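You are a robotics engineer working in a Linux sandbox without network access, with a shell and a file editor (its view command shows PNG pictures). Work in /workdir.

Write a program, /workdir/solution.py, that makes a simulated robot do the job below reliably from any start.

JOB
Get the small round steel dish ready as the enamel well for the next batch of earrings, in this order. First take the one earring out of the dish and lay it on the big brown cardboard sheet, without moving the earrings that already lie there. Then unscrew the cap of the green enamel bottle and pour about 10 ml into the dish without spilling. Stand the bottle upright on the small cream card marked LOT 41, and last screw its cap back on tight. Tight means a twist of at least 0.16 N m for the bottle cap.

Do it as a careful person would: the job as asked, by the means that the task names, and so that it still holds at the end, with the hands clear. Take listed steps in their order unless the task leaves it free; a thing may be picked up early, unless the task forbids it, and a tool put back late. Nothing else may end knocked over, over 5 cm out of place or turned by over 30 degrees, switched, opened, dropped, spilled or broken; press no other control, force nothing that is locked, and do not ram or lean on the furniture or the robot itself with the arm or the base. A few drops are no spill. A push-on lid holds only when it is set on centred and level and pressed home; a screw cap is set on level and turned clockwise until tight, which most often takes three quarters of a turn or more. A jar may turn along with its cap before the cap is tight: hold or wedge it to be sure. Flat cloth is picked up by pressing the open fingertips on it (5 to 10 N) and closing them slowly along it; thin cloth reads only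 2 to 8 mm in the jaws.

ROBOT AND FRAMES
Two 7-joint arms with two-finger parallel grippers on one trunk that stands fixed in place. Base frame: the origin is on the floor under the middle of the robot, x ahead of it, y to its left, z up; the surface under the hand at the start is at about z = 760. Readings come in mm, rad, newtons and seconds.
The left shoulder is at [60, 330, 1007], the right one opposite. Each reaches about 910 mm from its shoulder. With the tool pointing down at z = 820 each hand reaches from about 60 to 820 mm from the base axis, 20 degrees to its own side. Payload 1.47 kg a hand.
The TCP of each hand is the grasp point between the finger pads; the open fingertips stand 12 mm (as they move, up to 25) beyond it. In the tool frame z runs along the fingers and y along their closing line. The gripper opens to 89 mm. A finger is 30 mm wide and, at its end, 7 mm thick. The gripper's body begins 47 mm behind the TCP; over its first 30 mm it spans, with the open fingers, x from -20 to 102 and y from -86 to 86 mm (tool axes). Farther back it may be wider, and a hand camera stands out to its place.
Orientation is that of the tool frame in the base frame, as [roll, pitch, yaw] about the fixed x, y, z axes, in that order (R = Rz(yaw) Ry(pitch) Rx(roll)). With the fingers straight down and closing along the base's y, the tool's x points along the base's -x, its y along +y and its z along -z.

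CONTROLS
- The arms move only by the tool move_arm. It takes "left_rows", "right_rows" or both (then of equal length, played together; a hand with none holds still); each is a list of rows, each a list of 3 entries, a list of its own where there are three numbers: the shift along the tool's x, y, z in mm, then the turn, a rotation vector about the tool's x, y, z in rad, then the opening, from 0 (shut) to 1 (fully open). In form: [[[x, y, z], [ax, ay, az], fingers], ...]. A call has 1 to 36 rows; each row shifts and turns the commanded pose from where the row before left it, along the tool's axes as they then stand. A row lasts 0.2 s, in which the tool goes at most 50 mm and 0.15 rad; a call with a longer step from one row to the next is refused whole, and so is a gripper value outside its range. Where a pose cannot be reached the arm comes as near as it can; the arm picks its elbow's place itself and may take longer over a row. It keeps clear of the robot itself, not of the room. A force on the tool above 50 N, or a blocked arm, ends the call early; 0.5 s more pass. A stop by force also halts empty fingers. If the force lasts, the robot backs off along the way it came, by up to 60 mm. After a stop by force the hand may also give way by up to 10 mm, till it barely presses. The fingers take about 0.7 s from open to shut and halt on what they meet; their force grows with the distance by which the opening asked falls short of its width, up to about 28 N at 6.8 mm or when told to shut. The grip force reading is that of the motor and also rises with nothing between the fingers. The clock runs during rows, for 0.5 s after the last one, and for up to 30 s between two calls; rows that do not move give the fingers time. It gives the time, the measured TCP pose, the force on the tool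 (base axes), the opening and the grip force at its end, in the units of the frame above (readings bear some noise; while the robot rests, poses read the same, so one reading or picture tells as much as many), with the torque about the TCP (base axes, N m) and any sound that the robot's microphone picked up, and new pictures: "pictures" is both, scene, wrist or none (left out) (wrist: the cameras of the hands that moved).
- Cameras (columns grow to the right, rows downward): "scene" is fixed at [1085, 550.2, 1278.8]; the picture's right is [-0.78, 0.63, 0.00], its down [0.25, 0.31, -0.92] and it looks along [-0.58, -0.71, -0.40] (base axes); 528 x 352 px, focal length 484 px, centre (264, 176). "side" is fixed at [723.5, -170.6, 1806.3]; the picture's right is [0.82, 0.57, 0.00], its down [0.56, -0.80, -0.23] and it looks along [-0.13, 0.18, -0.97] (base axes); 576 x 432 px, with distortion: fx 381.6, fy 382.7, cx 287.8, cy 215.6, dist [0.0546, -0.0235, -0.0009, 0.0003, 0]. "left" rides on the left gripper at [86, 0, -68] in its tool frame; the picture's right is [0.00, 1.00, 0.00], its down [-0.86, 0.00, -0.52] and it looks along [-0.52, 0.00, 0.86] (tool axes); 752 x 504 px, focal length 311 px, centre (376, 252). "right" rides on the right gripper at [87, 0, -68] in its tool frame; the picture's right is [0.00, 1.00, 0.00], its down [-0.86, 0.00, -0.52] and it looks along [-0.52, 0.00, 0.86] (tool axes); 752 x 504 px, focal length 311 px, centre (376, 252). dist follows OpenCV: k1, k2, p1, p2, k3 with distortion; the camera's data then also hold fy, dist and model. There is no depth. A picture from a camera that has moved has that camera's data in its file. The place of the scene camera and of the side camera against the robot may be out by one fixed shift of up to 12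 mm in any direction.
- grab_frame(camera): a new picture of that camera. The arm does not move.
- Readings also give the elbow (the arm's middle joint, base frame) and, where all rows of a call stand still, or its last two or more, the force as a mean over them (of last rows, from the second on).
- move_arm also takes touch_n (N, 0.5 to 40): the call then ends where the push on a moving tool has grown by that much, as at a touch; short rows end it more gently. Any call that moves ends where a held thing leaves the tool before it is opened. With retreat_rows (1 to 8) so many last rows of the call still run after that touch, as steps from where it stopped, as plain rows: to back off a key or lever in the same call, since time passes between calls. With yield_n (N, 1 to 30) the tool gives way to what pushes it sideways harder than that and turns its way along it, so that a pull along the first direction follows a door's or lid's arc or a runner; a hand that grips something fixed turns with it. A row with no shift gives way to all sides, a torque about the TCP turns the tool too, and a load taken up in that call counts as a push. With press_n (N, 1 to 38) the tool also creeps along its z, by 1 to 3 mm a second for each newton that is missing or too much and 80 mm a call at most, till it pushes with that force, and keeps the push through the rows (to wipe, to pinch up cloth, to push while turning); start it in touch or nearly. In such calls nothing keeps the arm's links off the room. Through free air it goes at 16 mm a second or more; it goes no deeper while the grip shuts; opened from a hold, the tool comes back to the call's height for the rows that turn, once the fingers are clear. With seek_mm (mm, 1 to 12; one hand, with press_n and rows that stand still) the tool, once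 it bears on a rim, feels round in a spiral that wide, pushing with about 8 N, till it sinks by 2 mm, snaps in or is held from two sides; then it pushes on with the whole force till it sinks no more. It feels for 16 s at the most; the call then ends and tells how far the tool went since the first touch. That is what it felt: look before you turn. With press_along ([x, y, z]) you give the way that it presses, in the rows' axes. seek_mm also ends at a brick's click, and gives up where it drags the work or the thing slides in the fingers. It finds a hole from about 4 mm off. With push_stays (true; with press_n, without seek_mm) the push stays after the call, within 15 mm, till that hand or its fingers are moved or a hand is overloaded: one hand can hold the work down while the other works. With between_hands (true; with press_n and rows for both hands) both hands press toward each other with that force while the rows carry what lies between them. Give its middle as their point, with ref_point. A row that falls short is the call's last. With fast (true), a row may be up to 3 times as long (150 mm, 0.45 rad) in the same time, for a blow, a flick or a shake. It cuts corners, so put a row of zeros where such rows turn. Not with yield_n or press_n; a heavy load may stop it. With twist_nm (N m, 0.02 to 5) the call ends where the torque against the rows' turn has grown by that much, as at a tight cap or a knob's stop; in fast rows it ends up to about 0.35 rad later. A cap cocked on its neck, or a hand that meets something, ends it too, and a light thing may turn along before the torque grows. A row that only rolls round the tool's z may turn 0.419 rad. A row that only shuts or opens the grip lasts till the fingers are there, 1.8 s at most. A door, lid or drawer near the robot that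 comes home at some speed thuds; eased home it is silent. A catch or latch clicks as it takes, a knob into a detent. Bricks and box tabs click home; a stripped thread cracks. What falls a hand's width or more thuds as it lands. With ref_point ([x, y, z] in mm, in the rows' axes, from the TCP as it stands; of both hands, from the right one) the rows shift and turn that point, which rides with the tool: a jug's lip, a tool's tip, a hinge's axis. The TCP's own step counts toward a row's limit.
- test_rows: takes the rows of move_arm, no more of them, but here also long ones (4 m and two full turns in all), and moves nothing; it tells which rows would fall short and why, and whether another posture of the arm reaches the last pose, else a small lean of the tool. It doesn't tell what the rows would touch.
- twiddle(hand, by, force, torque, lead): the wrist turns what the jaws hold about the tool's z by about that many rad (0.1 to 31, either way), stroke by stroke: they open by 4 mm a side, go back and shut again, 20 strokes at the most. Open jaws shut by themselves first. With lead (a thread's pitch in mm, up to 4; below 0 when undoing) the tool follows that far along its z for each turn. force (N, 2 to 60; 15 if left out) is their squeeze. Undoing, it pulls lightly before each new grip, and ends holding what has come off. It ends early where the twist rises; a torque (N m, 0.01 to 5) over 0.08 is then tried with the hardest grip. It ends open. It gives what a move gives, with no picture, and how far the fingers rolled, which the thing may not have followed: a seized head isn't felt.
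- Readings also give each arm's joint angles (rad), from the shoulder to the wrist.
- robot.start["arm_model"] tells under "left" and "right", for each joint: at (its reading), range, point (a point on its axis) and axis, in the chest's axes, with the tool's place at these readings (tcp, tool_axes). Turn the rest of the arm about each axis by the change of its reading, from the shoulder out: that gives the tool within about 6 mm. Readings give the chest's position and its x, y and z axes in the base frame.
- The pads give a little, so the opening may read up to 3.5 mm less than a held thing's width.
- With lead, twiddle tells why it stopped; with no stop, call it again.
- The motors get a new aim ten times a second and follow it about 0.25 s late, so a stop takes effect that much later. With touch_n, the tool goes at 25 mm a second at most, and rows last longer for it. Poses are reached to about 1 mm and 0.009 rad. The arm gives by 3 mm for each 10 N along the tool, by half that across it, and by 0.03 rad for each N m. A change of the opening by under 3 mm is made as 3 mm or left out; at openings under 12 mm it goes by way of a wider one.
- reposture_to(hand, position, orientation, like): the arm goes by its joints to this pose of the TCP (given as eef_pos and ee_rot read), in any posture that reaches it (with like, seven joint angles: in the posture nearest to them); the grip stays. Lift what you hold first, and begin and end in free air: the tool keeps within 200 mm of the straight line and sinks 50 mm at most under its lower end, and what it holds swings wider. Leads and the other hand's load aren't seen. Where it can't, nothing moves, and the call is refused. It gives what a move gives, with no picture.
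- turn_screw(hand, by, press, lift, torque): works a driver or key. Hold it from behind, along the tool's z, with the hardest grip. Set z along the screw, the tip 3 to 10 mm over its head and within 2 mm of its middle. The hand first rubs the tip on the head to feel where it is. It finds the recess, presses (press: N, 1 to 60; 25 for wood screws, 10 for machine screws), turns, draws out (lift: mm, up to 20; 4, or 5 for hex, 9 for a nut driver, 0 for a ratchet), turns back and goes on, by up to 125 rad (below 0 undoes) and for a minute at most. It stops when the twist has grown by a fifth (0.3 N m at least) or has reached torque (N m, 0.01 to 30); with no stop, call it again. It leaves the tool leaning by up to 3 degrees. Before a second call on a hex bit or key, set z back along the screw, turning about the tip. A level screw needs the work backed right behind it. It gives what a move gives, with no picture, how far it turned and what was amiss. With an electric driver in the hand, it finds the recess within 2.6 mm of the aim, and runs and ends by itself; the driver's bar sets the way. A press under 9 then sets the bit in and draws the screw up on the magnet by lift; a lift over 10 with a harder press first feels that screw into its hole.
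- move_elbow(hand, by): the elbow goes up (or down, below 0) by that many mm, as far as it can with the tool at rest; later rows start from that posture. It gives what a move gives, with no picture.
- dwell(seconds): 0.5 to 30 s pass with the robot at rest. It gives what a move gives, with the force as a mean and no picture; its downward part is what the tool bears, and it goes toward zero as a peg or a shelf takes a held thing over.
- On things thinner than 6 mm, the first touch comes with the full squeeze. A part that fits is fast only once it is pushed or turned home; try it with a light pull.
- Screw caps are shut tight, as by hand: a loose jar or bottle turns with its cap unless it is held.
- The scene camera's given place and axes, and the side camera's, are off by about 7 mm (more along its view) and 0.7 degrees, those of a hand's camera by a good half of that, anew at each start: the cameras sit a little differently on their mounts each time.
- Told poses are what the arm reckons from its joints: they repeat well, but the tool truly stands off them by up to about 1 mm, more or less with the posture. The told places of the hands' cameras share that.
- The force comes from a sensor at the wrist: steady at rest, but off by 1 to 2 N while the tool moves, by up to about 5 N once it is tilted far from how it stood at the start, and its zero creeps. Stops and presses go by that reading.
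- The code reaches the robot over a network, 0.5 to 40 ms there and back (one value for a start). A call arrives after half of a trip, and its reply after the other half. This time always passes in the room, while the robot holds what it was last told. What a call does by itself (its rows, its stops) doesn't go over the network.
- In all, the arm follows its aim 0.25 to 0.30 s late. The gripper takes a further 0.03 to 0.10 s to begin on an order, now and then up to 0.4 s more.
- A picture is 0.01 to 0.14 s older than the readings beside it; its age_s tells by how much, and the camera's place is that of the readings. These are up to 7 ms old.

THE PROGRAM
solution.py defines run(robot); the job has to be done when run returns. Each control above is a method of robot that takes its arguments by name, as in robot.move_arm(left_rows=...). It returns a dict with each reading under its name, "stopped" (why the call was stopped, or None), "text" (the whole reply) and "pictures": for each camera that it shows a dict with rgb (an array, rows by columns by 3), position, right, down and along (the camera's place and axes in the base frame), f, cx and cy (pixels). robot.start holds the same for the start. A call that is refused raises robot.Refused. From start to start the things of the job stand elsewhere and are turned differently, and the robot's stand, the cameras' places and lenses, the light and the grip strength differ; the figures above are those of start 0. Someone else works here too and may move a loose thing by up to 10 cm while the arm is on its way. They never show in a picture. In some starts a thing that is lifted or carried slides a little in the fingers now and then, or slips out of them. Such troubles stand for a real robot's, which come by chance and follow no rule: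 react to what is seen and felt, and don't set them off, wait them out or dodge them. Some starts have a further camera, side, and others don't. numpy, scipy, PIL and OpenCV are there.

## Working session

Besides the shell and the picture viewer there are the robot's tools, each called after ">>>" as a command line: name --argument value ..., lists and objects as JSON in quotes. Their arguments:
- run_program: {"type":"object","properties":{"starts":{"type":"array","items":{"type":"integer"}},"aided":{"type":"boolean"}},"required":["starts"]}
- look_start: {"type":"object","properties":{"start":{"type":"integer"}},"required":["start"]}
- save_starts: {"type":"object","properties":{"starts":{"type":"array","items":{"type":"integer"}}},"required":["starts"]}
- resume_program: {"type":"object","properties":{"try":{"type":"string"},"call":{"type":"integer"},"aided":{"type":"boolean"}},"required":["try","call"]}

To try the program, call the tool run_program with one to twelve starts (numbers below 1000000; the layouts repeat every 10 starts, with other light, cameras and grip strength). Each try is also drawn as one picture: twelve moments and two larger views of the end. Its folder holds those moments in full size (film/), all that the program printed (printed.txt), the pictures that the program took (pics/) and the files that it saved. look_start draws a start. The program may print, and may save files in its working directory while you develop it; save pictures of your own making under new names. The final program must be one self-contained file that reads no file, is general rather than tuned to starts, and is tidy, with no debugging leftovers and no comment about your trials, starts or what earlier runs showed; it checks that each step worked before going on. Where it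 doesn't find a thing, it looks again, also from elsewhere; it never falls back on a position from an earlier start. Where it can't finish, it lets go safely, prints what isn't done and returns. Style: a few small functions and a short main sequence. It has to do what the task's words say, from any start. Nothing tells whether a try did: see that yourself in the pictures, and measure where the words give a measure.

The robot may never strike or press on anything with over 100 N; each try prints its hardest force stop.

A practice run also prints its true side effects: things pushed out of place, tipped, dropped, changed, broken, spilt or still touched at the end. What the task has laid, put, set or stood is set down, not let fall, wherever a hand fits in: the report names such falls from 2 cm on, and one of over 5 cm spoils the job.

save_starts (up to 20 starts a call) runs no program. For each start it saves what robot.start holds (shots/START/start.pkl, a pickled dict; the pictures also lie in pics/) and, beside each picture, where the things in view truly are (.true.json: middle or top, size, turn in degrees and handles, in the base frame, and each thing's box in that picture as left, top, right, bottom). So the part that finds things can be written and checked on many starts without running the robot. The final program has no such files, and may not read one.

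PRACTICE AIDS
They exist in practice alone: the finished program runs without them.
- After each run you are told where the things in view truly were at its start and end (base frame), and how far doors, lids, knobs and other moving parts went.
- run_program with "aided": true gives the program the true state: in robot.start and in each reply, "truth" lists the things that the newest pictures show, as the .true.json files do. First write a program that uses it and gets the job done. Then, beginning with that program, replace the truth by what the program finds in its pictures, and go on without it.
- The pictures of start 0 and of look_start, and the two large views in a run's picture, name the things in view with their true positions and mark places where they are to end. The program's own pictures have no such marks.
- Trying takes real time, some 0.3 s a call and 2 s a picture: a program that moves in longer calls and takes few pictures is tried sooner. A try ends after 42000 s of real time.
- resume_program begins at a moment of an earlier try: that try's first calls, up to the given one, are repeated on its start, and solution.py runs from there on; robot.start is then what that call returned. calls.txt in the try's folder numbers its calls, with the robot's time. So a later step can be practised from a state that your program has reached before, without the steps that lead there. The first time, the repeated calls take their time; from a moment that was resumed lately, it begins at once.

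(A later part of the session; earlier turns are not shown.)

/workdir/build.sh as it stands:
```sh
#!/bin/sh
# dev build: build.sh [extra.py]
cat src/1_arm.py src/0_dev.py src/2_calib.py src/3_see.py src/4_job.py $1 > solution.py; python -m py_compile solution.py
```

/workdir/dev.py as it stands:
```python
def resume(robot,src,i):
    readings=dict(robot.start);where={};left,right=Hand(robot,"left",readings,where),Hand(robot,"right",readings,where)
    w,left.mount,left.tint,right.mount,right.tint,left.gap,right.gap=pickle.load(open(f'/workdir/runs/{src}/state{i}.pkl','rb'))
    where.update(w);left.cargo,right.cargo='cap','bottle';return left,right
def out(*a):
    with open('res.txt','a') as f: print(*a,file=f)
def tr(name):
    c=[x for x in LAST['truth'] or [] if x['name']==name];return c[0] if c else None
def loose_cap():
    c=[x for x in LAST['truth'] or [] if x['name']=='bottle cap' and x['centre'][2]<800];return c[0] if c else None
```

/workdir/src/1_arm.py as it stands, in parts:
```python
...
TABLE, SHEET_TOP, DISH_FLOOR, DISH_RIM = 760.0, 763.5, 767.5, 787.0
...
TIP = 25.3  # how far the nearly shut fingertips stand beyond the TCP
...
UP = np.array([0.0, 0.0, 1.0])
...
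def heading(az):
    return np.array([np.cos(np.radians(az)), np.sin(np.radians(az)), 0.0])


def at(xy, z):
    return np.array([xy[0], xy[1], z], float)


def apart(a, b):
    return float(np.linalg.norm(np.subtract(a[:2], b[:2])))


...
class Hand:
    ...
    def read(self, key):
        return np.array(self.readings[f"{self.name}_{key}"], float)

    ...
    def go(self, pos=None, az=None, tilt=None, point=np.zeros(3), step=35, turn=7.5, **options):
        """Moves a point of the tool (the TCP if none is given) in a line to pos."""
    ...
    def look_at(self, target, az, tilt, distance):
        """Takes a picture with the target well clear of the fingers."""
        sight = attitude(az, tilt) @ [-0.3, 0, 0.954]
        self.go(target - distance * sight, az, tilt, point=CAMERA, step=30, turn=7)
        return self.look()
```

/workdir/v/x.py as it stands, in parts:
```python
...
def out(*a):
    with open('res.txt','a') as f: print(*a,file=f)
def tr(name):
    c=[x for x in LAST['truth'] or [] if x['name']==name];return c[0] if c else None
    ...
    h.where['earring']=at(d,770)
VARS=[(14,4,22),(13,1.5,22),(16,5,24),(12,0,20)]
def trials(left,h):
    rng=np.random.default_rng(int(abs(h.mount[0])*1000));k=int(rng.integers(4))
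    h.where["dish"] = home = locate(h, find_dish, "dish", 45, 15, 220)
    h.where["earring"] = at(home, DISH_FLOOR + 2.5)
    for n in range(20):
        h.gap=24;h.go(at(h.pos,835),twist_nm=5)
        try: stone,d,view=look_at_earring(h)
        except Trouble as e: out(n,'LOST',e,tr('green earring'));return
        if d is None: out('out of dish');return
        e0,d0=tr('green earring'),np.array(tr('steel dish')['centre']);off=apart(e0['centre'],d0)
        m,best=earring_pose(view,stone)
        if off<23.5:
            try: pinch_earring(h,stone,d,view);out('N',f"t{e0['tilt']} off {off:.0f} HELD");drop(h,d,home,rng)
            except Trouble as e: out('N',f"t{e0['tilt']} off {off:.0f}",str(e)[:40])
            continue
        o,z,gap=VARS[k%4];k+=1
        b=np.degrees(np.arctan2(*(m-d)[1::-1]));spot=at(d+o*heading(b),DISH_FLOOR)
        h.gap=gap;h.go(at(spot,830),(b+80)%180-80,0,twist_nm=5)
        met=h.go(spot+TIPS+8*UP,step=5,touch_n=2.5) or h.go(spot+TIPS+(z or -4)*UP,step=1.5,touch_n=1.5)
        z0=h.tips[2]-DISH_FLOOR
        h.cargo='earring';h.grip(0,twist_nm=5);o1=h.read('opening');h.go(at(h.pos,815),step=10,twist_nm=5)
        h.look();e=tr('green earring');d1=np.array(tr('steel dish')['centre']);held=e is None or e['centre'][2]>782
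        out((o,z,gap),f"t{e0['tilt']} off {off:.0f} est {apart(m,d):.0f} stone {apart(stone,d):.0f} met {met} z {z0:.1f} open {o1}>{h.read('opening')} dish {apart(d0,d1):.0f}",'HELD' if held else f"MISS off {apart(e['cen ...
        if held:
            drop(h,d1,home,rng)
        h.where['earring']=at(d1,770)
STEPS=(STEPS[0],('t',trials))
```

>>> run_program --starts '[20,22,24]' --aided true

```text
start 20: the program ran to its end; ended at 140 s after 114 calls; force stops 0; side effects: none; picture: runs/026_start20/film.png
truly, at the start (base frame, mm): green earring middle [590.0, -60.0, 769.0], turned 90.0 degrees; cardboard sheet middle [758.0, -183.0, 762.0], turned 90.0 degrees; green enamel bottle middle [639.0, 145.0, 806.0], turned -72.0 degrees; steel dish middle [590.0, -60.0, 774.0], turned 90.0 degrees; lot card middle [480.0, 20.0, 760.0], turned 90.0 degrees; bottle cap middle [515.0, 330.0, 852.0], turned 90.0 degrees; bottle cap middle [570.0, 275.0, 852.0], turned 90.0 degrees; bottle cap middle [639.0, 145.0, 848.0], turned -72.0 degrees; black enamel bottle middle [515.0, 330.0, 808.0], turned 90.0 degrees; yellow enamel bottle middle [570.0, 275.0, 808.0], turned 90.0 degrees; bottle cap middle [575.0, 385.0, 852.0], turned 90.0 degrees; bottle cap middle [510.0, 450.0, 864.0], turned -90.0 degrees; spray button middle [685.0, 87.0, 861.0], slid to -0.0 (shut 0.0, open 5.0); white enamel bottle middle [575.0, 385.0, 808.0], turned 90.0 degrees
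truly, at the end (base frame, mm): green earring middle [591.0, -71.0, 773.0], turned 59.0 degrees; cardboard sheet middle [758.0, -183.0, 762.0], turned 90.0 degrees; green enamel bottle middle [639.0, 145.0, 806.0], turned -72.0 degrees; steel dish middle [608.0, -51.0, 774.0], turned 93.0 degrees; lot card middle [480.0, 20.0, 760.0], turned 90.0 degrees; red earring middle [712.0, -33.0, 768.0], turned -22.0 degrees; red earring middle [713.0, -24.0, 772.0], turned -55.0 degrees; red earring middle [712.0, -23.0, 762.0], turned 94.0 degrees; bottle cap middle [515.0, 330.0, 852.0], turned 90.0 degrees; red earring middle [726.0, -38.0, 771.0], turned 82.0 degrees; red earring middle [717.0, -12.0, 765.0], turned 136.0 degrees; red earring middle [726.0, -17.0, 770.0], turned -125.0 degrees; red earring middle [726.0, -34.0, 769.0], turned 25.0 degrees; red earring middle [723.0, -12.0, 770.0], turned 30.0 degrees; red earring middle [740.0, -32.0, 766.0], turned -63.0 degrees; red earring middle [738.0, -28.0, 767.0], turned -10.0 degrees
truly, parts that move: spray button slides from 0 (shut) to 5 (open) mm: -0 at the start, -0 to -0 on the way, -0 at the end
Done.

start 22: the program ran to its end; ended at 413 s after 358 calls; force stops 1, the hardest at 50 N; side effects: none; picture: runs/026_start22/film.png
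truly, at the start (base frame, mm): green earring middle [590.0, -60.0, 769.0], turned 90.0 degrees; cardboard sheet middle [758.0, -183.0, 762.0], turned 90.0 degrees; green enamel bottle middle [802.0, 65.0, 806.0], turned -55.0 degrees; steel dish middle [590.0, -60.0, 774.0], turned 90.0 degrees; lot card middle [483.0, -7.0, 760.0], turned 8.0 degrees; bottle cap middle [570.0, 275.0, 852.0], turned 90.0 degrees; bottle cap middle [515.0, 330.0, 852.0], turned 90.0 degrees; spray button middle [685.0, 87.0, 861.0], slid to -0.0 (shut 0.0, open 5.0); yellow enamel bottle middle [570.0, 275.0, 808.0], turned 90.0 degrees; black enamel bottle middle [515.0, 330.0, 808.0], turned 90.0 degrees; bottle cap middle [575.0, 385.0, 852.0], turned 90.0 degrees; thinner spray bottle middle [685.0, 87.0, 805.0], turned 30.0 degrees; bottle cap middle [510.0, 450.0, 864.0], turned -90.0 degrees; bottle cap middle [742.0, 125.0, 837.0], turned 90.0 degrees; white enamel bottle middle [575.0, 385.0, 808.0], turned 90.0 degrees
truly, at the end (base frame, mm): green earring middle [623.0, -48.0, 769.0], turned -152.0 degrees; cardboard sheet middle [758.0, -183.0, 762.0], turned 90.0 degrees; green enamel bottle middle [802.0, 65.0, 806.0], turned -55.0 degrees; steel dish middle [620.0, -46.0, 774.0], turned 84.0 degrees; lot card middle [483.0, -7.0, 760.0], turned 8.0 degrees; red earring middle [713.0, -24.0, 772.0], turned -55.0 degrees; red earring middle [712.0, -33.0, 768.0], turned -22.0 degrees; red earring middle [713.0, -34.0, 762.0], turned -101.0 degrees; red earring middle [715.0, -25.0, 769.0], turned -87.0 degrees; red earring middle [712.0, -23.0, 762.0], turned 94.0 degrees; red earring middle [716.0, -26.0, 764.0], turned -7.0 degrees; red earring middle [717.0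, -12.0, 765.0], turned 136.0 degrees; red earring middle [726.0, -38.0, 771.0], turned 82.0 degrees; red earring middle [722.0, -35.0, 766.0], turned -49.0 degrees; red earring middle [726.0, -17.0, 770.0], turned -125.0 degrees; red earring middle [726.0, -34.0, 769.0], turned 25.0 degrees
truly, parts that move: spray button slides from 0 (shut) to 5 (open) mm: -0 at the start, -0 to -0 on the way, -0 at the end
Done.

start 24: the program ran to its end; ended at 303 s after 291 calls; force stops 1, the hardest at 62 N; side effects: none; picture: runs/026_start24/film.png
truly, at the start (base frame, mm): green earring middle [590.0, -110.0, 769.0], turned 90.0 degrees; cardboard sheet middle [758.0, -233.0, 762.0], turned 90.0 degrees; green enamel bottle middle [828.0, 103.0, 806.0], turned -35.0 degrees; steel dish middle [590.0, -110.0, 774.0], turned 90.0 degrees; lot card middle [471.0, 1.0, 760.0], turned 84.0 degrees; bottle cap middle [515.0, 280.0, 852.0], turned 90.0 degrees; bottle cap middle [570.0, 225.0, 852.0], turned 90.0 degrees; black enamel bottle middle [515.0, 280.0, 808.0], turned 90.0 degrees; yellow enamel bottle middle [570.0, 225.0, 808.0], turned 90.0 degrees; bottle cap middle [575.0, 335.0, 852.0], turned 90.0 degrees; bottle cap middle [510.0, 400.0, 864.0], turned -90.0 degrees; spray button middle [685.0, 37.0, 861.0], slid to -0.0 (shut 0.0, open 5.0); white enamel bottle middle [575.0, 335.0, 808.0], turned 90.0 degrees; hardener bottle middle [510.0, 400.0, 814.0], turned -90.0 degrees; cigarette butt middle [575.0, -490.0, 767.0], turned -20.0 degrees; thinner spray bottle middle [685.0, 37.0, 805.0], turned 30.0 degrees
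truly, at the end (base frame, mm): green earring middle [541.0, -142.0, 773.0], turned -14.0 degrees; cardboard sheet middle [758.0, -233.0, 762.0], turned 90.0 degrees; green enamel bottle middle [828.0, 103.0, 806.0], turned -35.0 degrees; steel dish middle [568.0, -136.0, 774.0], turned 85.0 degrees; lot card middle [471.0, 1.0, 760.0], turned 84.0 degrees; red earring middle [713.0, -84.0, 762.0], turned -101.0 degrees; red earring middle [712.0, -83.0, 768.0], turned -22.0 degrees; red earring middle [713.0, -74.0, 772.0], turned -55.0 degrees; red earring middle [712.0, -73.0, 762.0], turned 94.0 degrees; red earring middle [726.0, -88.0, 771.0], turned 82.0 degrees; red earring middle [717.0, -62.0, 765.0], turned 136.0 degrees; red earring middle [726.0, -67.0, 770.0], turned -125.0 degrees; red earring middle [726.0, -84.0, 769.0], turned 25.0 degrees; red earring middle [731.0, -67.0, 767.0], turned 179.0 degrees; red earring middle [723.0, -62.0, 770.0], turned 30.0 degrees; red earring middle [732.0, -74.0, 765.0], turned -86.0 degrees
truly, parts that move: spray button slides from 0 (shut) to 5 (open) mm: -0 at the start, -0 to -0 on the way, -0 at the end
Done.
```

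```bash
cd /workdir; cat runs/026_*/res.txt | sort | cut -c1-150 | grep -v "^N.*HELD"; cat runs/026_*/res.txt | grep  "^N.*HELD" | awk '{printf "%s/%s ",$2,$4}'
```

```text
(12, 0, 20) t121 off 28 est 28 stone 25 met True z -0.8 open 0.0>0.0 dish 4 MISS off 28 t127
(12, 0, 20) t53 off 24 est 22 stone 20 met True z 5.4 open 0.8>0.8 dish 3 HELD
(12, 0, 20) t53 off 28 est 30 stone 25 met True z -0.7 open 0.0>0.0 dish 3 MISS off 28 t53
(12, 0, 20) t53 off 30 est 25 stone 26 met True z 0.7 open 0.0>0.0 dish 6 MISS off 28 t53
(12, 0, 20) t55 off 28 est 28 stone 26 met True z 2.1 open 0.0>0.0 dish 4 MISS off 29 t53
(13, 1.5, 22) t127 off 28 est 29 stone 26 met False z 2.1 open 0.0>0.0 dish 6 MISS off 24 t90
(13, 1.5, 22) t157 off 24 est 23 stone 21 met True z 1.7 open 0.0>0.0 dish 4 MISS off 23 t158
(13, 1.5, 22) t53 off 29 est 31 stone 26 met True z 2.3 open 0.0>0.0 dish 5 MISS off 29 t53
(13, 1.5, 22) t71 off 28 est 24 stone 25 met False z 0.7 open 0.0>0.0 dish 6 MISS off 28 t66
(14, 4, 22) t127 off 28 est 29 stone 26 met False z 4.1 open 0.0>0.0 dish 3 MISS off 28 t127
(14, 4, 22) t53 off 28 est 29 stone 26 met False z 3.6 open 0.0>0.0 dish 4 MISS off 28 t71
(14, 4, 22) t53 off 28 est 31 stone 26 met True z 4.5 open 0.0>0.0 dish 4 MISS off 28 t53
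(14, 4, 22) t53 off 29 est 30 stone 26 met False z 3.8 open 0.0>0.0 dish 4 MISS off 29 t53
(14, 4, 22) t90 off 24 est 28 stone 24 met True z 8.5 open 0.7>0.7 dish 1 MISS off 18 t77
(16, 5, 24) t53 off 27 est 24 stone 24 met True z 5.7 open 0.0>0.0 dish 6 MISS off 28 t53
(16, 5, 24) t53 off 29 est 25 stone 26 met True z 5.7 open 0.0>0.0 dish 5 MISS off 30 t53
(16, 5, 24) t66 off 28 est 23 stone 25 met False z 5.0 open 0.0>0.0 dish 5 MISS off 28 t55
(16, 5, 24) t90 off 24 est 28 stone 25 met True z 5.6 open 0.8>0.8 dish 6 HELD
N t14 off 0 the fingers missed the earring
N t14 off 21 the fingers missed the earring
N t14 off 21 the fingers missed the earring
N t165 off 21 the fingers missed the earring
N t166 off 22 the fingers missed the earring
N t168 off 23 stopped in row 2 (right hand): the held 
N t179 off 22 the fingers missed the earring
out of dish
t14/0 t14/8 t14/18 t14/21 t14/0 t166/11 t166/11 t166/19 t166/16 t14/7 t166/13 t166/8 t90/23 t127/14 t14/11 t166/8 t90/13 t154/23 t158/23 t14/15 
```

```bash
cd /workdir; python - <<'E'
s=open('e18.py').read()
s=s.replace("VARS=[(14,4,22),(13,1.5,22),(16,5,24),(12,0,20)]","VARS=[(15,1),(25,1),(35,1),(30,2)]").replace("off<23.5","off<15")
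a=s.index("        o,z,gap=VARS");b=s.index("        h.where['earring']=at(d1")
s=s[:a]+"""        D,nr=VARS[k%4];k+=1
        b=np.degrees(np.arctan2(*(m-d)[1::-1]));u=heading(b)
        h.gap=0;h.go(at(d,830),(b+90+80)%180-80,0,twist_nm=5);h.go(at(d,DISH_FLOOR+TIP+15),step=10,twist_nm=5)
        h.go(h.pos-(28+D)*u,step=8,twist_nm=5)
        h.go(h.pos+(56+D)*u,step=(57+D)/nr,fast=True);F=h.readings['stopped']
        h.go(h.pos-8*u+30*UP,twist_nm=5);h.gap=24
        h.look_at(at(d,770),20,15,160);e=tr('green earring');dd=tr('steel dish');d1=np.array(dd['centre'])
        out((D,nr),f"t{e0['tilt']} off {off:.0f} -> t{e['tilt']} off {apart(e['centre'],d1):.0f} along {(e['centre']-d1)@u:.0f} z {e['centre'][2]} dish {(d1-d0)@u:.0f} {apart(d1,d0):.0f} yaw {dd['yaw']}",F)
"""+s[b:]
open('e19.py','w').write(s)
E
cat dev.py e19.py > v/x.py; ./build.sh v/x.py
```

```text
(no output)
```

>>> run_program --starts '[21,24]' --aided true

```text
start 21: the program ran to its end; ended at 304 s after 279 calls; force stops 0; side effects: earring dish was pushed out of place; picture: runs/027_start21/film.png
truly, at the start (base frame, mm): green earring middle [640.0, -60.0, 769.0], turned 90.0 degrees; cardboard sheet middle [808.0, -183.0, 762.0], turned 90.0 degrees; green enamel bottle middle [718.0, 210.0, 806.0], turned 7.0 degrees; steel dish middle [640.0, -60.0, 774.0], turned 90.0 degrees; lot card middle [532.0, 69.0, 760.0], turned -114.0 degrees; bottle cap middle [565.0, 330.0, 852.0], turned 90.0 degrees; bottle cap middle [620.0, 275.0, 852.0], turned 90.0 degrees; black enamel bottle middle [565.0, 330.0, 808.0], turned 90.0 degrees; bottle cap middle [560.0, 450.0, 864.0], turned -90.0 degrees; yellow enamel bottle middle [620.0, 275.0, 808.0], turned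 90.0 degrees; bottle cap middle [625.0, 385.0, 852.0], turned 90.0 degrees; hardener bottle middle [560.0, 450.0, 814.0], turned -90.0 degrees; white enamel bottle middle [625.0, 385.0, 808.0], turned 90.0 degrees; bottle cap middle [718.0, 210.0, 848.0], turned 7.0 degrees; spray button middle [735.0, 87.0, 861.0], slid to -0.0 (shut 0.0, open 5.0); wooden stirrer middle [565.0, 547.0, 828.0], turned 90.0 degrees
truly, at the end (base frame, mm): green earring middle [624.0, -38.0, 769.0], turned 32.0 degrees; cardboard sheet middle [808.0, -183.0, 762.0], turned 90.0 degrees; green enamel bottle middle [718.0, 210.0, 806.0], turned 7.0 degrees; steel dish middle [646.0, -30.0, 774.0], turned -162.0 degrees; lot card middle [532.0, 69.0, 760.0], turned -114.0 degrees; red earring middle [763.0, -24.0, 772.0], turned -55.0 degrees; red earring middle [762.0, -33.0, 768.0], turned -22.0 degrees; red earring middle [763.0, -34.0, 762.0], turned -101.0 degrees; red earring middle [767.0, -12.0, 765.0], turned 136.0 degrees; red earring middle [776.0, -38.0, 771.0], turned 82.0 degrees; red earring middle [776.0, -17.0, 770.0], turned -125.0 degrees; spray button middle [735.0, 87.0, 861.0], slid to -0.0 (shut 0.0, open 5.0); red earring middle [776.0, -34.0, 769.0], turned 25.0 degrees; red earring middle [781.0, -17.0, 767.0], turned 179.0 degrees; thinner spray bottle middle [735.0, 87.0, 805.0], turned 30.0 degrees; red earring middle [773.0, -12.0, 770.0], turned 30.0 degrees
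truly, parts that move: spray button slides from 0 (shut) to 5 (open) mm: -0 at the start, -0 to -0 on the way, -0 at the end
Done.

start 24: the program ran to its end; ended at 304 s after 279 calls; force stops 0; side effects: earring dish was pushed out of place; picture: runs/027_start24/film.png
truly, at the start (base frame, mm): green earring middle [590.0, -110.0, 769.0], turned 90.0 degrees; cardboard sheet middle [758.0, -233.0, 762.0], turned 90.0 degrees; green enamel bottle middle [828.0, 103.0, 806.0], turned -35.0 degrees; steel dish middle [590.0, -110.0, 774.0], turned 90.0 degrees; lot card middle [471.0, 1.0, 760.0], turned 84.0 degrees; bottle cap middle [515.0, 280.0, 852.0], turned 90.0 degrees; bottle cap middle [570.0, 225.0, 852.0], turned 90.0 degrees; black enamel bottle middle [515.0, 280.0, 808.0], turned 90.0 degrees; yellow enamel bottle middle [570.0, 225.0, 808.0], turned 90.0 degrees; bottle cap middle [575.0, 335.0, 852.0], turned 90.0 degrees; bottle cap middle [510.0, 400.0, 864.0], turned -90.0 degrees; spray button middle [685.0, 37.0, 861.0], slid to -0.0 (shut 0.0, open 5.0); white enamel bottle middle [575.0, 335.0, 808.0], turned 90.0 degrees; hardener bottle middle [510.0, 400.0, 814.0], turned -90.0 degrees; cigarette butt middle [575.0, -490.0, 767.0], turned -20.0 degrees; thinner spray bottle middle [685.0, 37.0, 805.0], turned 30.0 degrees
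truly, at the end (base frame, mm): green earring middle [557.0, -124.0, 769.0], turned 108.0 degrees; cardboard sheet middle [758.0, -233.0, 762.0], turned 90.0 degrees; green enamel bottle middle [828.0, 103.0, 806.0], turned -35.0 degrees; steel dish middle [555.0, -101.0, 774.0], turned -3.0 degrees; lot card middle [461.0, 14.0, 760.0], turned 90.0 degrees; bottle cap middle [515.0, 280.0, 852.0], turned 90.0 degrees; bottle cap middle [510.0, 400.0, 864.0], turned -90.0 degrees; red earring middle [713.0, -74.0, 772.0], turned -55.0 degrees; red earring middle [712.0, -83.0, 768.0], turned -22.0 degrees; red earring middle [712.0, -73.0, 762.0], turned 94.0 degrees; red earring middle [717.0, -62.0, 765.0], turned 136.0 degrees; black enamel bottle middle [515.0, 280.0, 808.0], turned 90.0 degrees; spray button middle [685.0, 37.0, 861.0], slid to -0.0 (shut 0.0, open 5.0); thinner spray bottle middle [685.0, 37.0, 805.0], turned 30.0 degrees; red earring middle [726.0, -88.0, 771.0], turned 82.0 degrees; red earring middle [726.0, -67.0, 770.0], turned -125.0 degrees
truly, parts that move: spray button slides from 0 (shut) to 5 (open) mm: -0 at the start, -0 to -0 on the way, -0 at the end
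Done.
```

```bash
cd /workdir; cat runs/027_*/res.txt | cut -c1-150
```

```text
N t14 off 0 HELD
(35, 1) t14 off 22 -> t15 off 23 along 23 z 769.0 dish 6 7 yaw 100.0 None
(30, 2) t15 off 23 -> t14 off 23 along 23 z 769.0 dish -1 1 yaw 107.0 None
(15, 1) t14 off 23 -> t14 off 22 along 22 z 769.0 dish 10 10 yaw 115.0 None
(25, 1) t14 off 22 -> t14 off 23 along 23 z 769.0 dish -9 9 yaw 125.0 None
(35, 1) t14 off 23 -> t14 off 22 along 22 z 769.0 dish 28 29 yaw 138.0 None
(30, 2) t14 off 22 -> t14 off 22 along 22 z 769.0 dish 5 6 yaw 141.0 None
(15, 1) t14 off 22 -> t15 off 22 along 22 z 769.0 dish 0 0 yaw 153.0 None
(25, 1) t15 off 22 -> t14 off 18 along 18 z 769.0 dish 15 18 yaw 168.0 None
(35, 1) t14 off 18 -> t14 off 23 along 23 z 769.0 dish -16 16 yaw 177.0 None
(30, 2) t14 off 23 -> t15 off 23 along 23 z 769.0 dish 5 5 yaw 175.0 None
(15, 1) t15 off 23 -> t15 off 23 along 23 z 769.0 dish -11 15 yaw 172.0 None
(25, 1) t15 off 23 -> t15 off 23 along 23 z 769.0 dish -11 11 yaw 177.0 None
(35, 1) t15 off 23 -> t15 off 23 along 23 z 769.0 dish 3 3 yaw 178.0 None
(30, 2) t15 off 23 -> t16 off 23 along 23 z 769.0 dish 3 3 yaw -177.0 None
(15, 1) t16 off 23 -> t16 off 23 along 23 z 769.0 dish 2 2 yaw -173.0 None
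(25, 1) t16 off 23 -> t14 off 22 along 22 z 769.0 dish -15 15 yaw -177.0 None
(35, 1) t14 off 22 -> t14 off 23 along 23 z 769.0 dish -6 6 yaw -173.0 None
(30, 2) t14 off 23 -> t15 off 23 along 23 z 769.0 dish 4 4 yaw -171.0 None
(15, 1) t15 off 23 -> t14 off 23 along 23 z 769.0 dish 2 2 yaw -162.0 None
N t14 off 0 HELD
N t166 off 4 HELD
(25, 1) t14 off 20 -> t14 off 15 along 15 z 769.0 dish 0 1 yaw 94.0 None
(35, 1) t14 off 15 -> t15 off 23 along 23 z 769.0 dish -19 19 yaw 102.0 None
(30, 2) t15 off 23 -> t15 off 23 along 22 z 769.0 dish -2 2 yaw 107.0 None
(15, 1) t15 off 23 -> t14 off 22 along 22 z 769.0 dish 1 1 yaw 106.0 None
(25, 1) t14 off 22 -> t14 off 22 along 22 z 769.0 dish -0 1 yaw 103.0 None
(35, 1) t14 off 22 -> t15 off 24 along 24 z 769.0 dish -7 9 yaw 95.0 None
(30, 2) t15 off 24 -> t15 off 24 along 24 z 769.0 dish -2 2 yaw 89.0 None
(15, 1) t15 off 24 -> t14 off 23 along 23 z 769.0 dish 1 2 yaw 82.0 None
(25, 1) t14 off 23 -> t14 off 23 along 23 z 769.0 dish -0 1 yaw 75.0 None
(35, 1) t14 off 23 -> t14 off 21 along 21 z 769.0 dish -11 12 yaw 65.0 None
(30, 2) t14 off 21 -> t15 off 23 along 23 z 769.0 dish -1 1 yaw 60.0 None
(15, 1) t15 off 23 -> t15 off 23 along 23 z 769.0 dish -1 1 yaw 56.0 None
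(25, 1) t15 off 23 -> t14 off 23 along 23 z 769.0 dish 2 2 yaw 52.0 None
(35, 1) t14 off 23 -> t14 off 22 along 20 z 769.0 dish -8 16 yaw 26.0 None
(30, 2) t14 off 22 -> t13 off 23 along 23 z 769.0 dish -13 13 yaw 19.0 None
(15, 1) t13 off 23 -> t14 off 23 along 23 z 769.0 dish 4 4 yaw 13.0 None
(25, 1) t14 off 23 -> t14 off 23 along 22 z 769.0 dish 3 4 yaw 4.0 None
(35, 1) t14 off 23 -> t14 off 23 along 23 z 769.0 dish 14 14 yaw -3.0 None
```

```bash
cd /workdir; ls; cat build.sh; wc -l src/*; cat src/1_arm.py
```

```text
__pycache__
build.sh
dev.py
e1.py
e10.py
e11.py
e12.py
e13.py
e14.py
e15.py
e16.py
e17.py
e18.py
e19.py
e2.py
e3.py
e4.py
e5.py
e6.py
e7.py
e8.py
e9.py
kin.py
lib0.py
m0.pkl
mont.py
mounts.pkl
mv.py
off.py
old
pics
pm.py
runs
shots
solution.py
src
start0
t1.py
t10.py
t11.py
t12.py
t13.py
t14.py
t15.py
t2.py
t3.py
t4.py
t5.py
t6.py
t7.py
t8.py
t9.py
truth.py
v
x2.py
x3.py
#!/bin/sh
# dev build: build.sh [extra.py]
cat src/1_arm.py src/0_dev.py src/2_calib.py src/3_see.py src/4_job.py $1 > solution.py; python -m py_compile solution.py
   29 src/0_dev.py
  211 src/1_arm.py
   58 src/2_calib.py
  160 src/3_see.py
  459 src/4_job.py
  917 total
"""Readies the steel dish as an enamel well: earring out, 10 ml in, bottle capped on its card.

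Lengths are in mm and angles in degrees, in the base frame. A hand's attitude is (az, tilt):
the fingers lean by tilt from straight down toward the bearing az, with the camera on that side.
"""
import time
from contextlib import suppress
from functools import cached_property

import cv2
import numpy as np
from scipy.optimize import least_squares, minimize
from scipy.spatial.transform import Rotation

TABLE, SHEET_TOP, DISH_FLOOR, DISH_RIM = 760.0, 763.5, 767.5, 787.0
DISH_RADIUS = 41.3
CARD_SIDES = (90, 130)
BODY = ((0, 15.0), (2, 16.2), (60, 16.2), (73, 11.5))  # (height, radius) along the bottle
CAPPED = (BODY, ((75, 13.2), (95, 13.2)))
UNCAPPED = (BODY, ((75, 13.3), (77, 13.3)), ((75, 10.3), (92, 10.3)))
CAP = (((0, 13.2), (14, 13.2)),)
TIP = 25.3  # how far the nearly shut fingertips stand beyond the TCP
FULL_OPENING = 88.8
SHOULDER = np.array([60.0, 330.0])
CAMERA = np.array([87.0, 0.0, -68.0])
UP = np.array([0.0, 0.0, 1.0])
TIPS = TIP * UP
CIRCLE = Rotation.from_euler("z", np.arange(0, 360, 12)[:, None], degrees=True).apply([1, 0, 0])
STILL = (np.zeros(3), np.zeros(3))


class Trouble(Exception):
    """A step could not be finished."""


def attitude(az, tilt):
    return Rotation.from_euler("ZY", [az, -tilt], degrees=True).as_matrix() @ np.diag([1.0, -1, -1])


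def heading(az):
    return np.array([np.cos(np.radians(az)), np.sin(np.radians(az)), 0.0])


def at(xy, z):
    return np.array([xy[0], xy[1], z], float)


def apart(a, b):
    return float(np.linalg.norm(np.subtract(a[:2], b[:2])))


def grid(centre, half, cell):
    """Points of a level square, x along the columns and y along the rows."""
    steps = np.arange(-half, half + cell / 2, cell)
    x, y = np.meshgrid(steps, steps)
    return np.dstack([x, y, 0 * x]) + centre


def blur(image, sigma):
    return cv2.GaussianBlur(image, (0, 0), sigma)


class View:
    """A picture of a hand's camera, corrected for the error of its mount and for its colour cast."""

    def __init__(self, picture, mount=np.zeros(6), tint=np.ones(3)):
        self.picture, self.tint = picture, tint
        told = np.column_stack([picture[key] for key in ("right", "down", "along")])
        self.axes = told @ Rotation.from_rotvec(mount[3:] / 1000).as_matrix()
        self.origin = picture["position"] + told @ mount[:3]
        self.f, self.centre = picture["f"], np.array([picture["cx"], picture["cy"]]) - 0.5

    @cached_property
    def rgb(self):
        return (self.picture["rgb"] / self.tint).astype(np.float32)

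    def pixels(self, points):
        local = (points - self.origin) @ self.axes
        return self.f * local[..., :2] / np.maximum(local[..., 2:], 1) + self.centre

    def points(self, pixels, z):
        flat = (pixels - self.centre) / self.f
        rays = np.concatenate([flat, np.ones_like(flat[..., :1])], -1) @ self.axes.T
        return self.origin + rays * (z - self.origin[2]) / rays[..., 2:]

    def sample(self, points):
        """The colours seen at a grid of points."""
        return cv2.remap(self.rgb, self.pixels(points).astype(np.float32), None, cv2.INTER_LINEAR)


class Hand:
    """One arm with its gripper and its camera. Both hands share the newest readings and where things last were."""

    def __init__(self, robot, name, readings, where):
        self.robot, self.name, self.readings, self.where = robot, name, readings, where
        self.side, self.least_az = (1, 150) if name == "left" else (-1, -150)
        self.gap, self.cargo = FULL_OPENING, None
        self.mount, self.tint = np.zeros(6), np.ones(3)

    def read(self, key):
        return np.array(self.readings[f"{self.name}_{key}"], float)

    @property
    def pos(self):
        return self.read("eef_pos")

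    @property
    def axes(self):
        return Rotation.from_euler("xyz", self.read("ee_rot")).as_matrix()

    @property
    def tips(self):
        return self.pos + self.axes @ TIPS

    @property
    def angles(self):
        _, y, z = self.axes.T
        az = (np.degrees(np.arctan2(y[0], -y[1])) - self.least_az) % 360 + self.least_az
        return az, np.degrees(np.arctan2(z @ heading(az), -z[2]))

    @property
    def holds(self):
        return self.gap == 0 and self.read("opening") >= 0.4

    def bearing(self, way):
        """The az along a level way, or as near to it as the wrist turns."""
        return self.least_az + np.clip((np.degrees(np.arctan2(way[1], way[0])) - self.least_az + 12) % 360 - 12, 5, 330)

    def lean_toward(self, place):
        """An attitude in which the hand reaches the place: the farther, the more it leans."""
        way = place[:2] - SHOULDER * [1, self.side]
        return self.bearing(way), np.interp(np.linalg.norm(way), [660, 700, 780, 840, 880], [0, 15, 30, 42, 55])

    def play(self, rows, **options):
        """Runs the rows. With options, tells whether they stopped the hand; without, a stop is trouble."""
        for i in range(0, len(rows), 36):
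            part = [[list(map(float, shift)), list(map(float, turn)), self.gap / FULL_OPENING] for shift, turn in rows[i:i + 36]]
            held, reply = self.holds, self.robot.move_arm(**{f"{self.name}_rows": part}, pictures="none", **options)
            self.readings.update(reply)
            if held:
                self.where[self.cargo] = at(self.tips, TABLE)
            log(self, rows, options, reply)
            if reply["stopped"] and not options:
                raise Trouble(reply["stopped"])
            if reply["stopped"]:
                return True
        return False

    def go(self, pos=None, az=None, tilt=None, point=np.zeros(3), step=35, turn=7.5, **options):
        """Moves a point of the tool (the TCP if none is given) in a line to pos."""
        p, R = self.pos, self.axes
        start = np.r_[p + R @ point, self.angles]
        goal = np.r_[start[:3] if pos is None else pos, start[3] if az is None else az, start[4] if tilt is None else tilt]
        way = goal - start
        count = int(np.ceil(max(np.linalg.norm(way[:3]) / step, np.hypot(*way[3:]) / turn, 0.5)))
        rows = []
        for share in np.arange(1, count + 1) / count:
            here = start + share * way
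            S = attitude(*here[3:])
            q = here[:3] - S @ point
            rows.append((R.T @ (q - p), Rotation.from_matrix(R.T @ S).as_rotvec()))
            p, R = q, S
        aim(goal, p, R)
        return self.play(rows, **options)

    def reach(self, pos, az=None, tilt=None, point=np.zeros(3), step=20):
        """A move that has to arrive."""
        self.go(pos, az, tilt, point, step)
        if np.linalg.norm(self.pos + self.axes @ point - pos) > 8:
            raise Trouble(f"the {self.name} hand cannot reach {np.round(pos)}")

    def touch_down(self, depth, force):
        """Sinks slowly by up to depth; tells whether it met something."""
        return self.go(self.pos - depth * UP, step=1.5, touch_n=force)

    def rise(self, z):
        if self.pos[2] < z:
            self.go(at(self.pos, z), step=20)

    def roll(self, angle, turn, **options):
        """Turns about the fingers' axis, clockwise as seen from the wrist."""
        count = int(np.ceil(abs(angle) / turn))
        return self.play([(np.zeros(3), np.radians(angle / count) * UP)] * count, **options)

    def grip(self, gap, **options):
        self.gap = gap
        self.play([STILL], **options)
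        return float(self.read("opening"))

    def take(self, name, least, most, **options):
        """Shuts the fingers on a thing, which then has to read between least and most wide."""
        gap, self.cargo = self.gap, name
        if not least < self.grip(0, **options) < most:
            self.grip(gap)
            raise Trouble(f"the fingers missed the {name}")

    def reposture(self, pos, az, tilt, like):
        turn = Rotation.from_matrix(attitude(az, tilt)).as_euler("xyz")
        self.readings.update(self.robot.reposture_to(
            hand=self.name, position=list(map(float, pos)), orientation=list(map(float, turn)), like=like))

    def look(self):
        reply = self.robot.grab_frame(camera=self.name)
        keep(self, reply)
        return View(reply["pictures"][self.name], self.mount, self.tint)

    def look_at(self, target, az, tilt, distance):
        """Takes a picture with the target well clear of the fingers."""
        sight = attitude(az, tilt) @ [-0.3, 0, 0.954]
        self.go(target - distance * sight, az, tilt, point=CAMERA, step=30, turn=7)
        return self.look()
```

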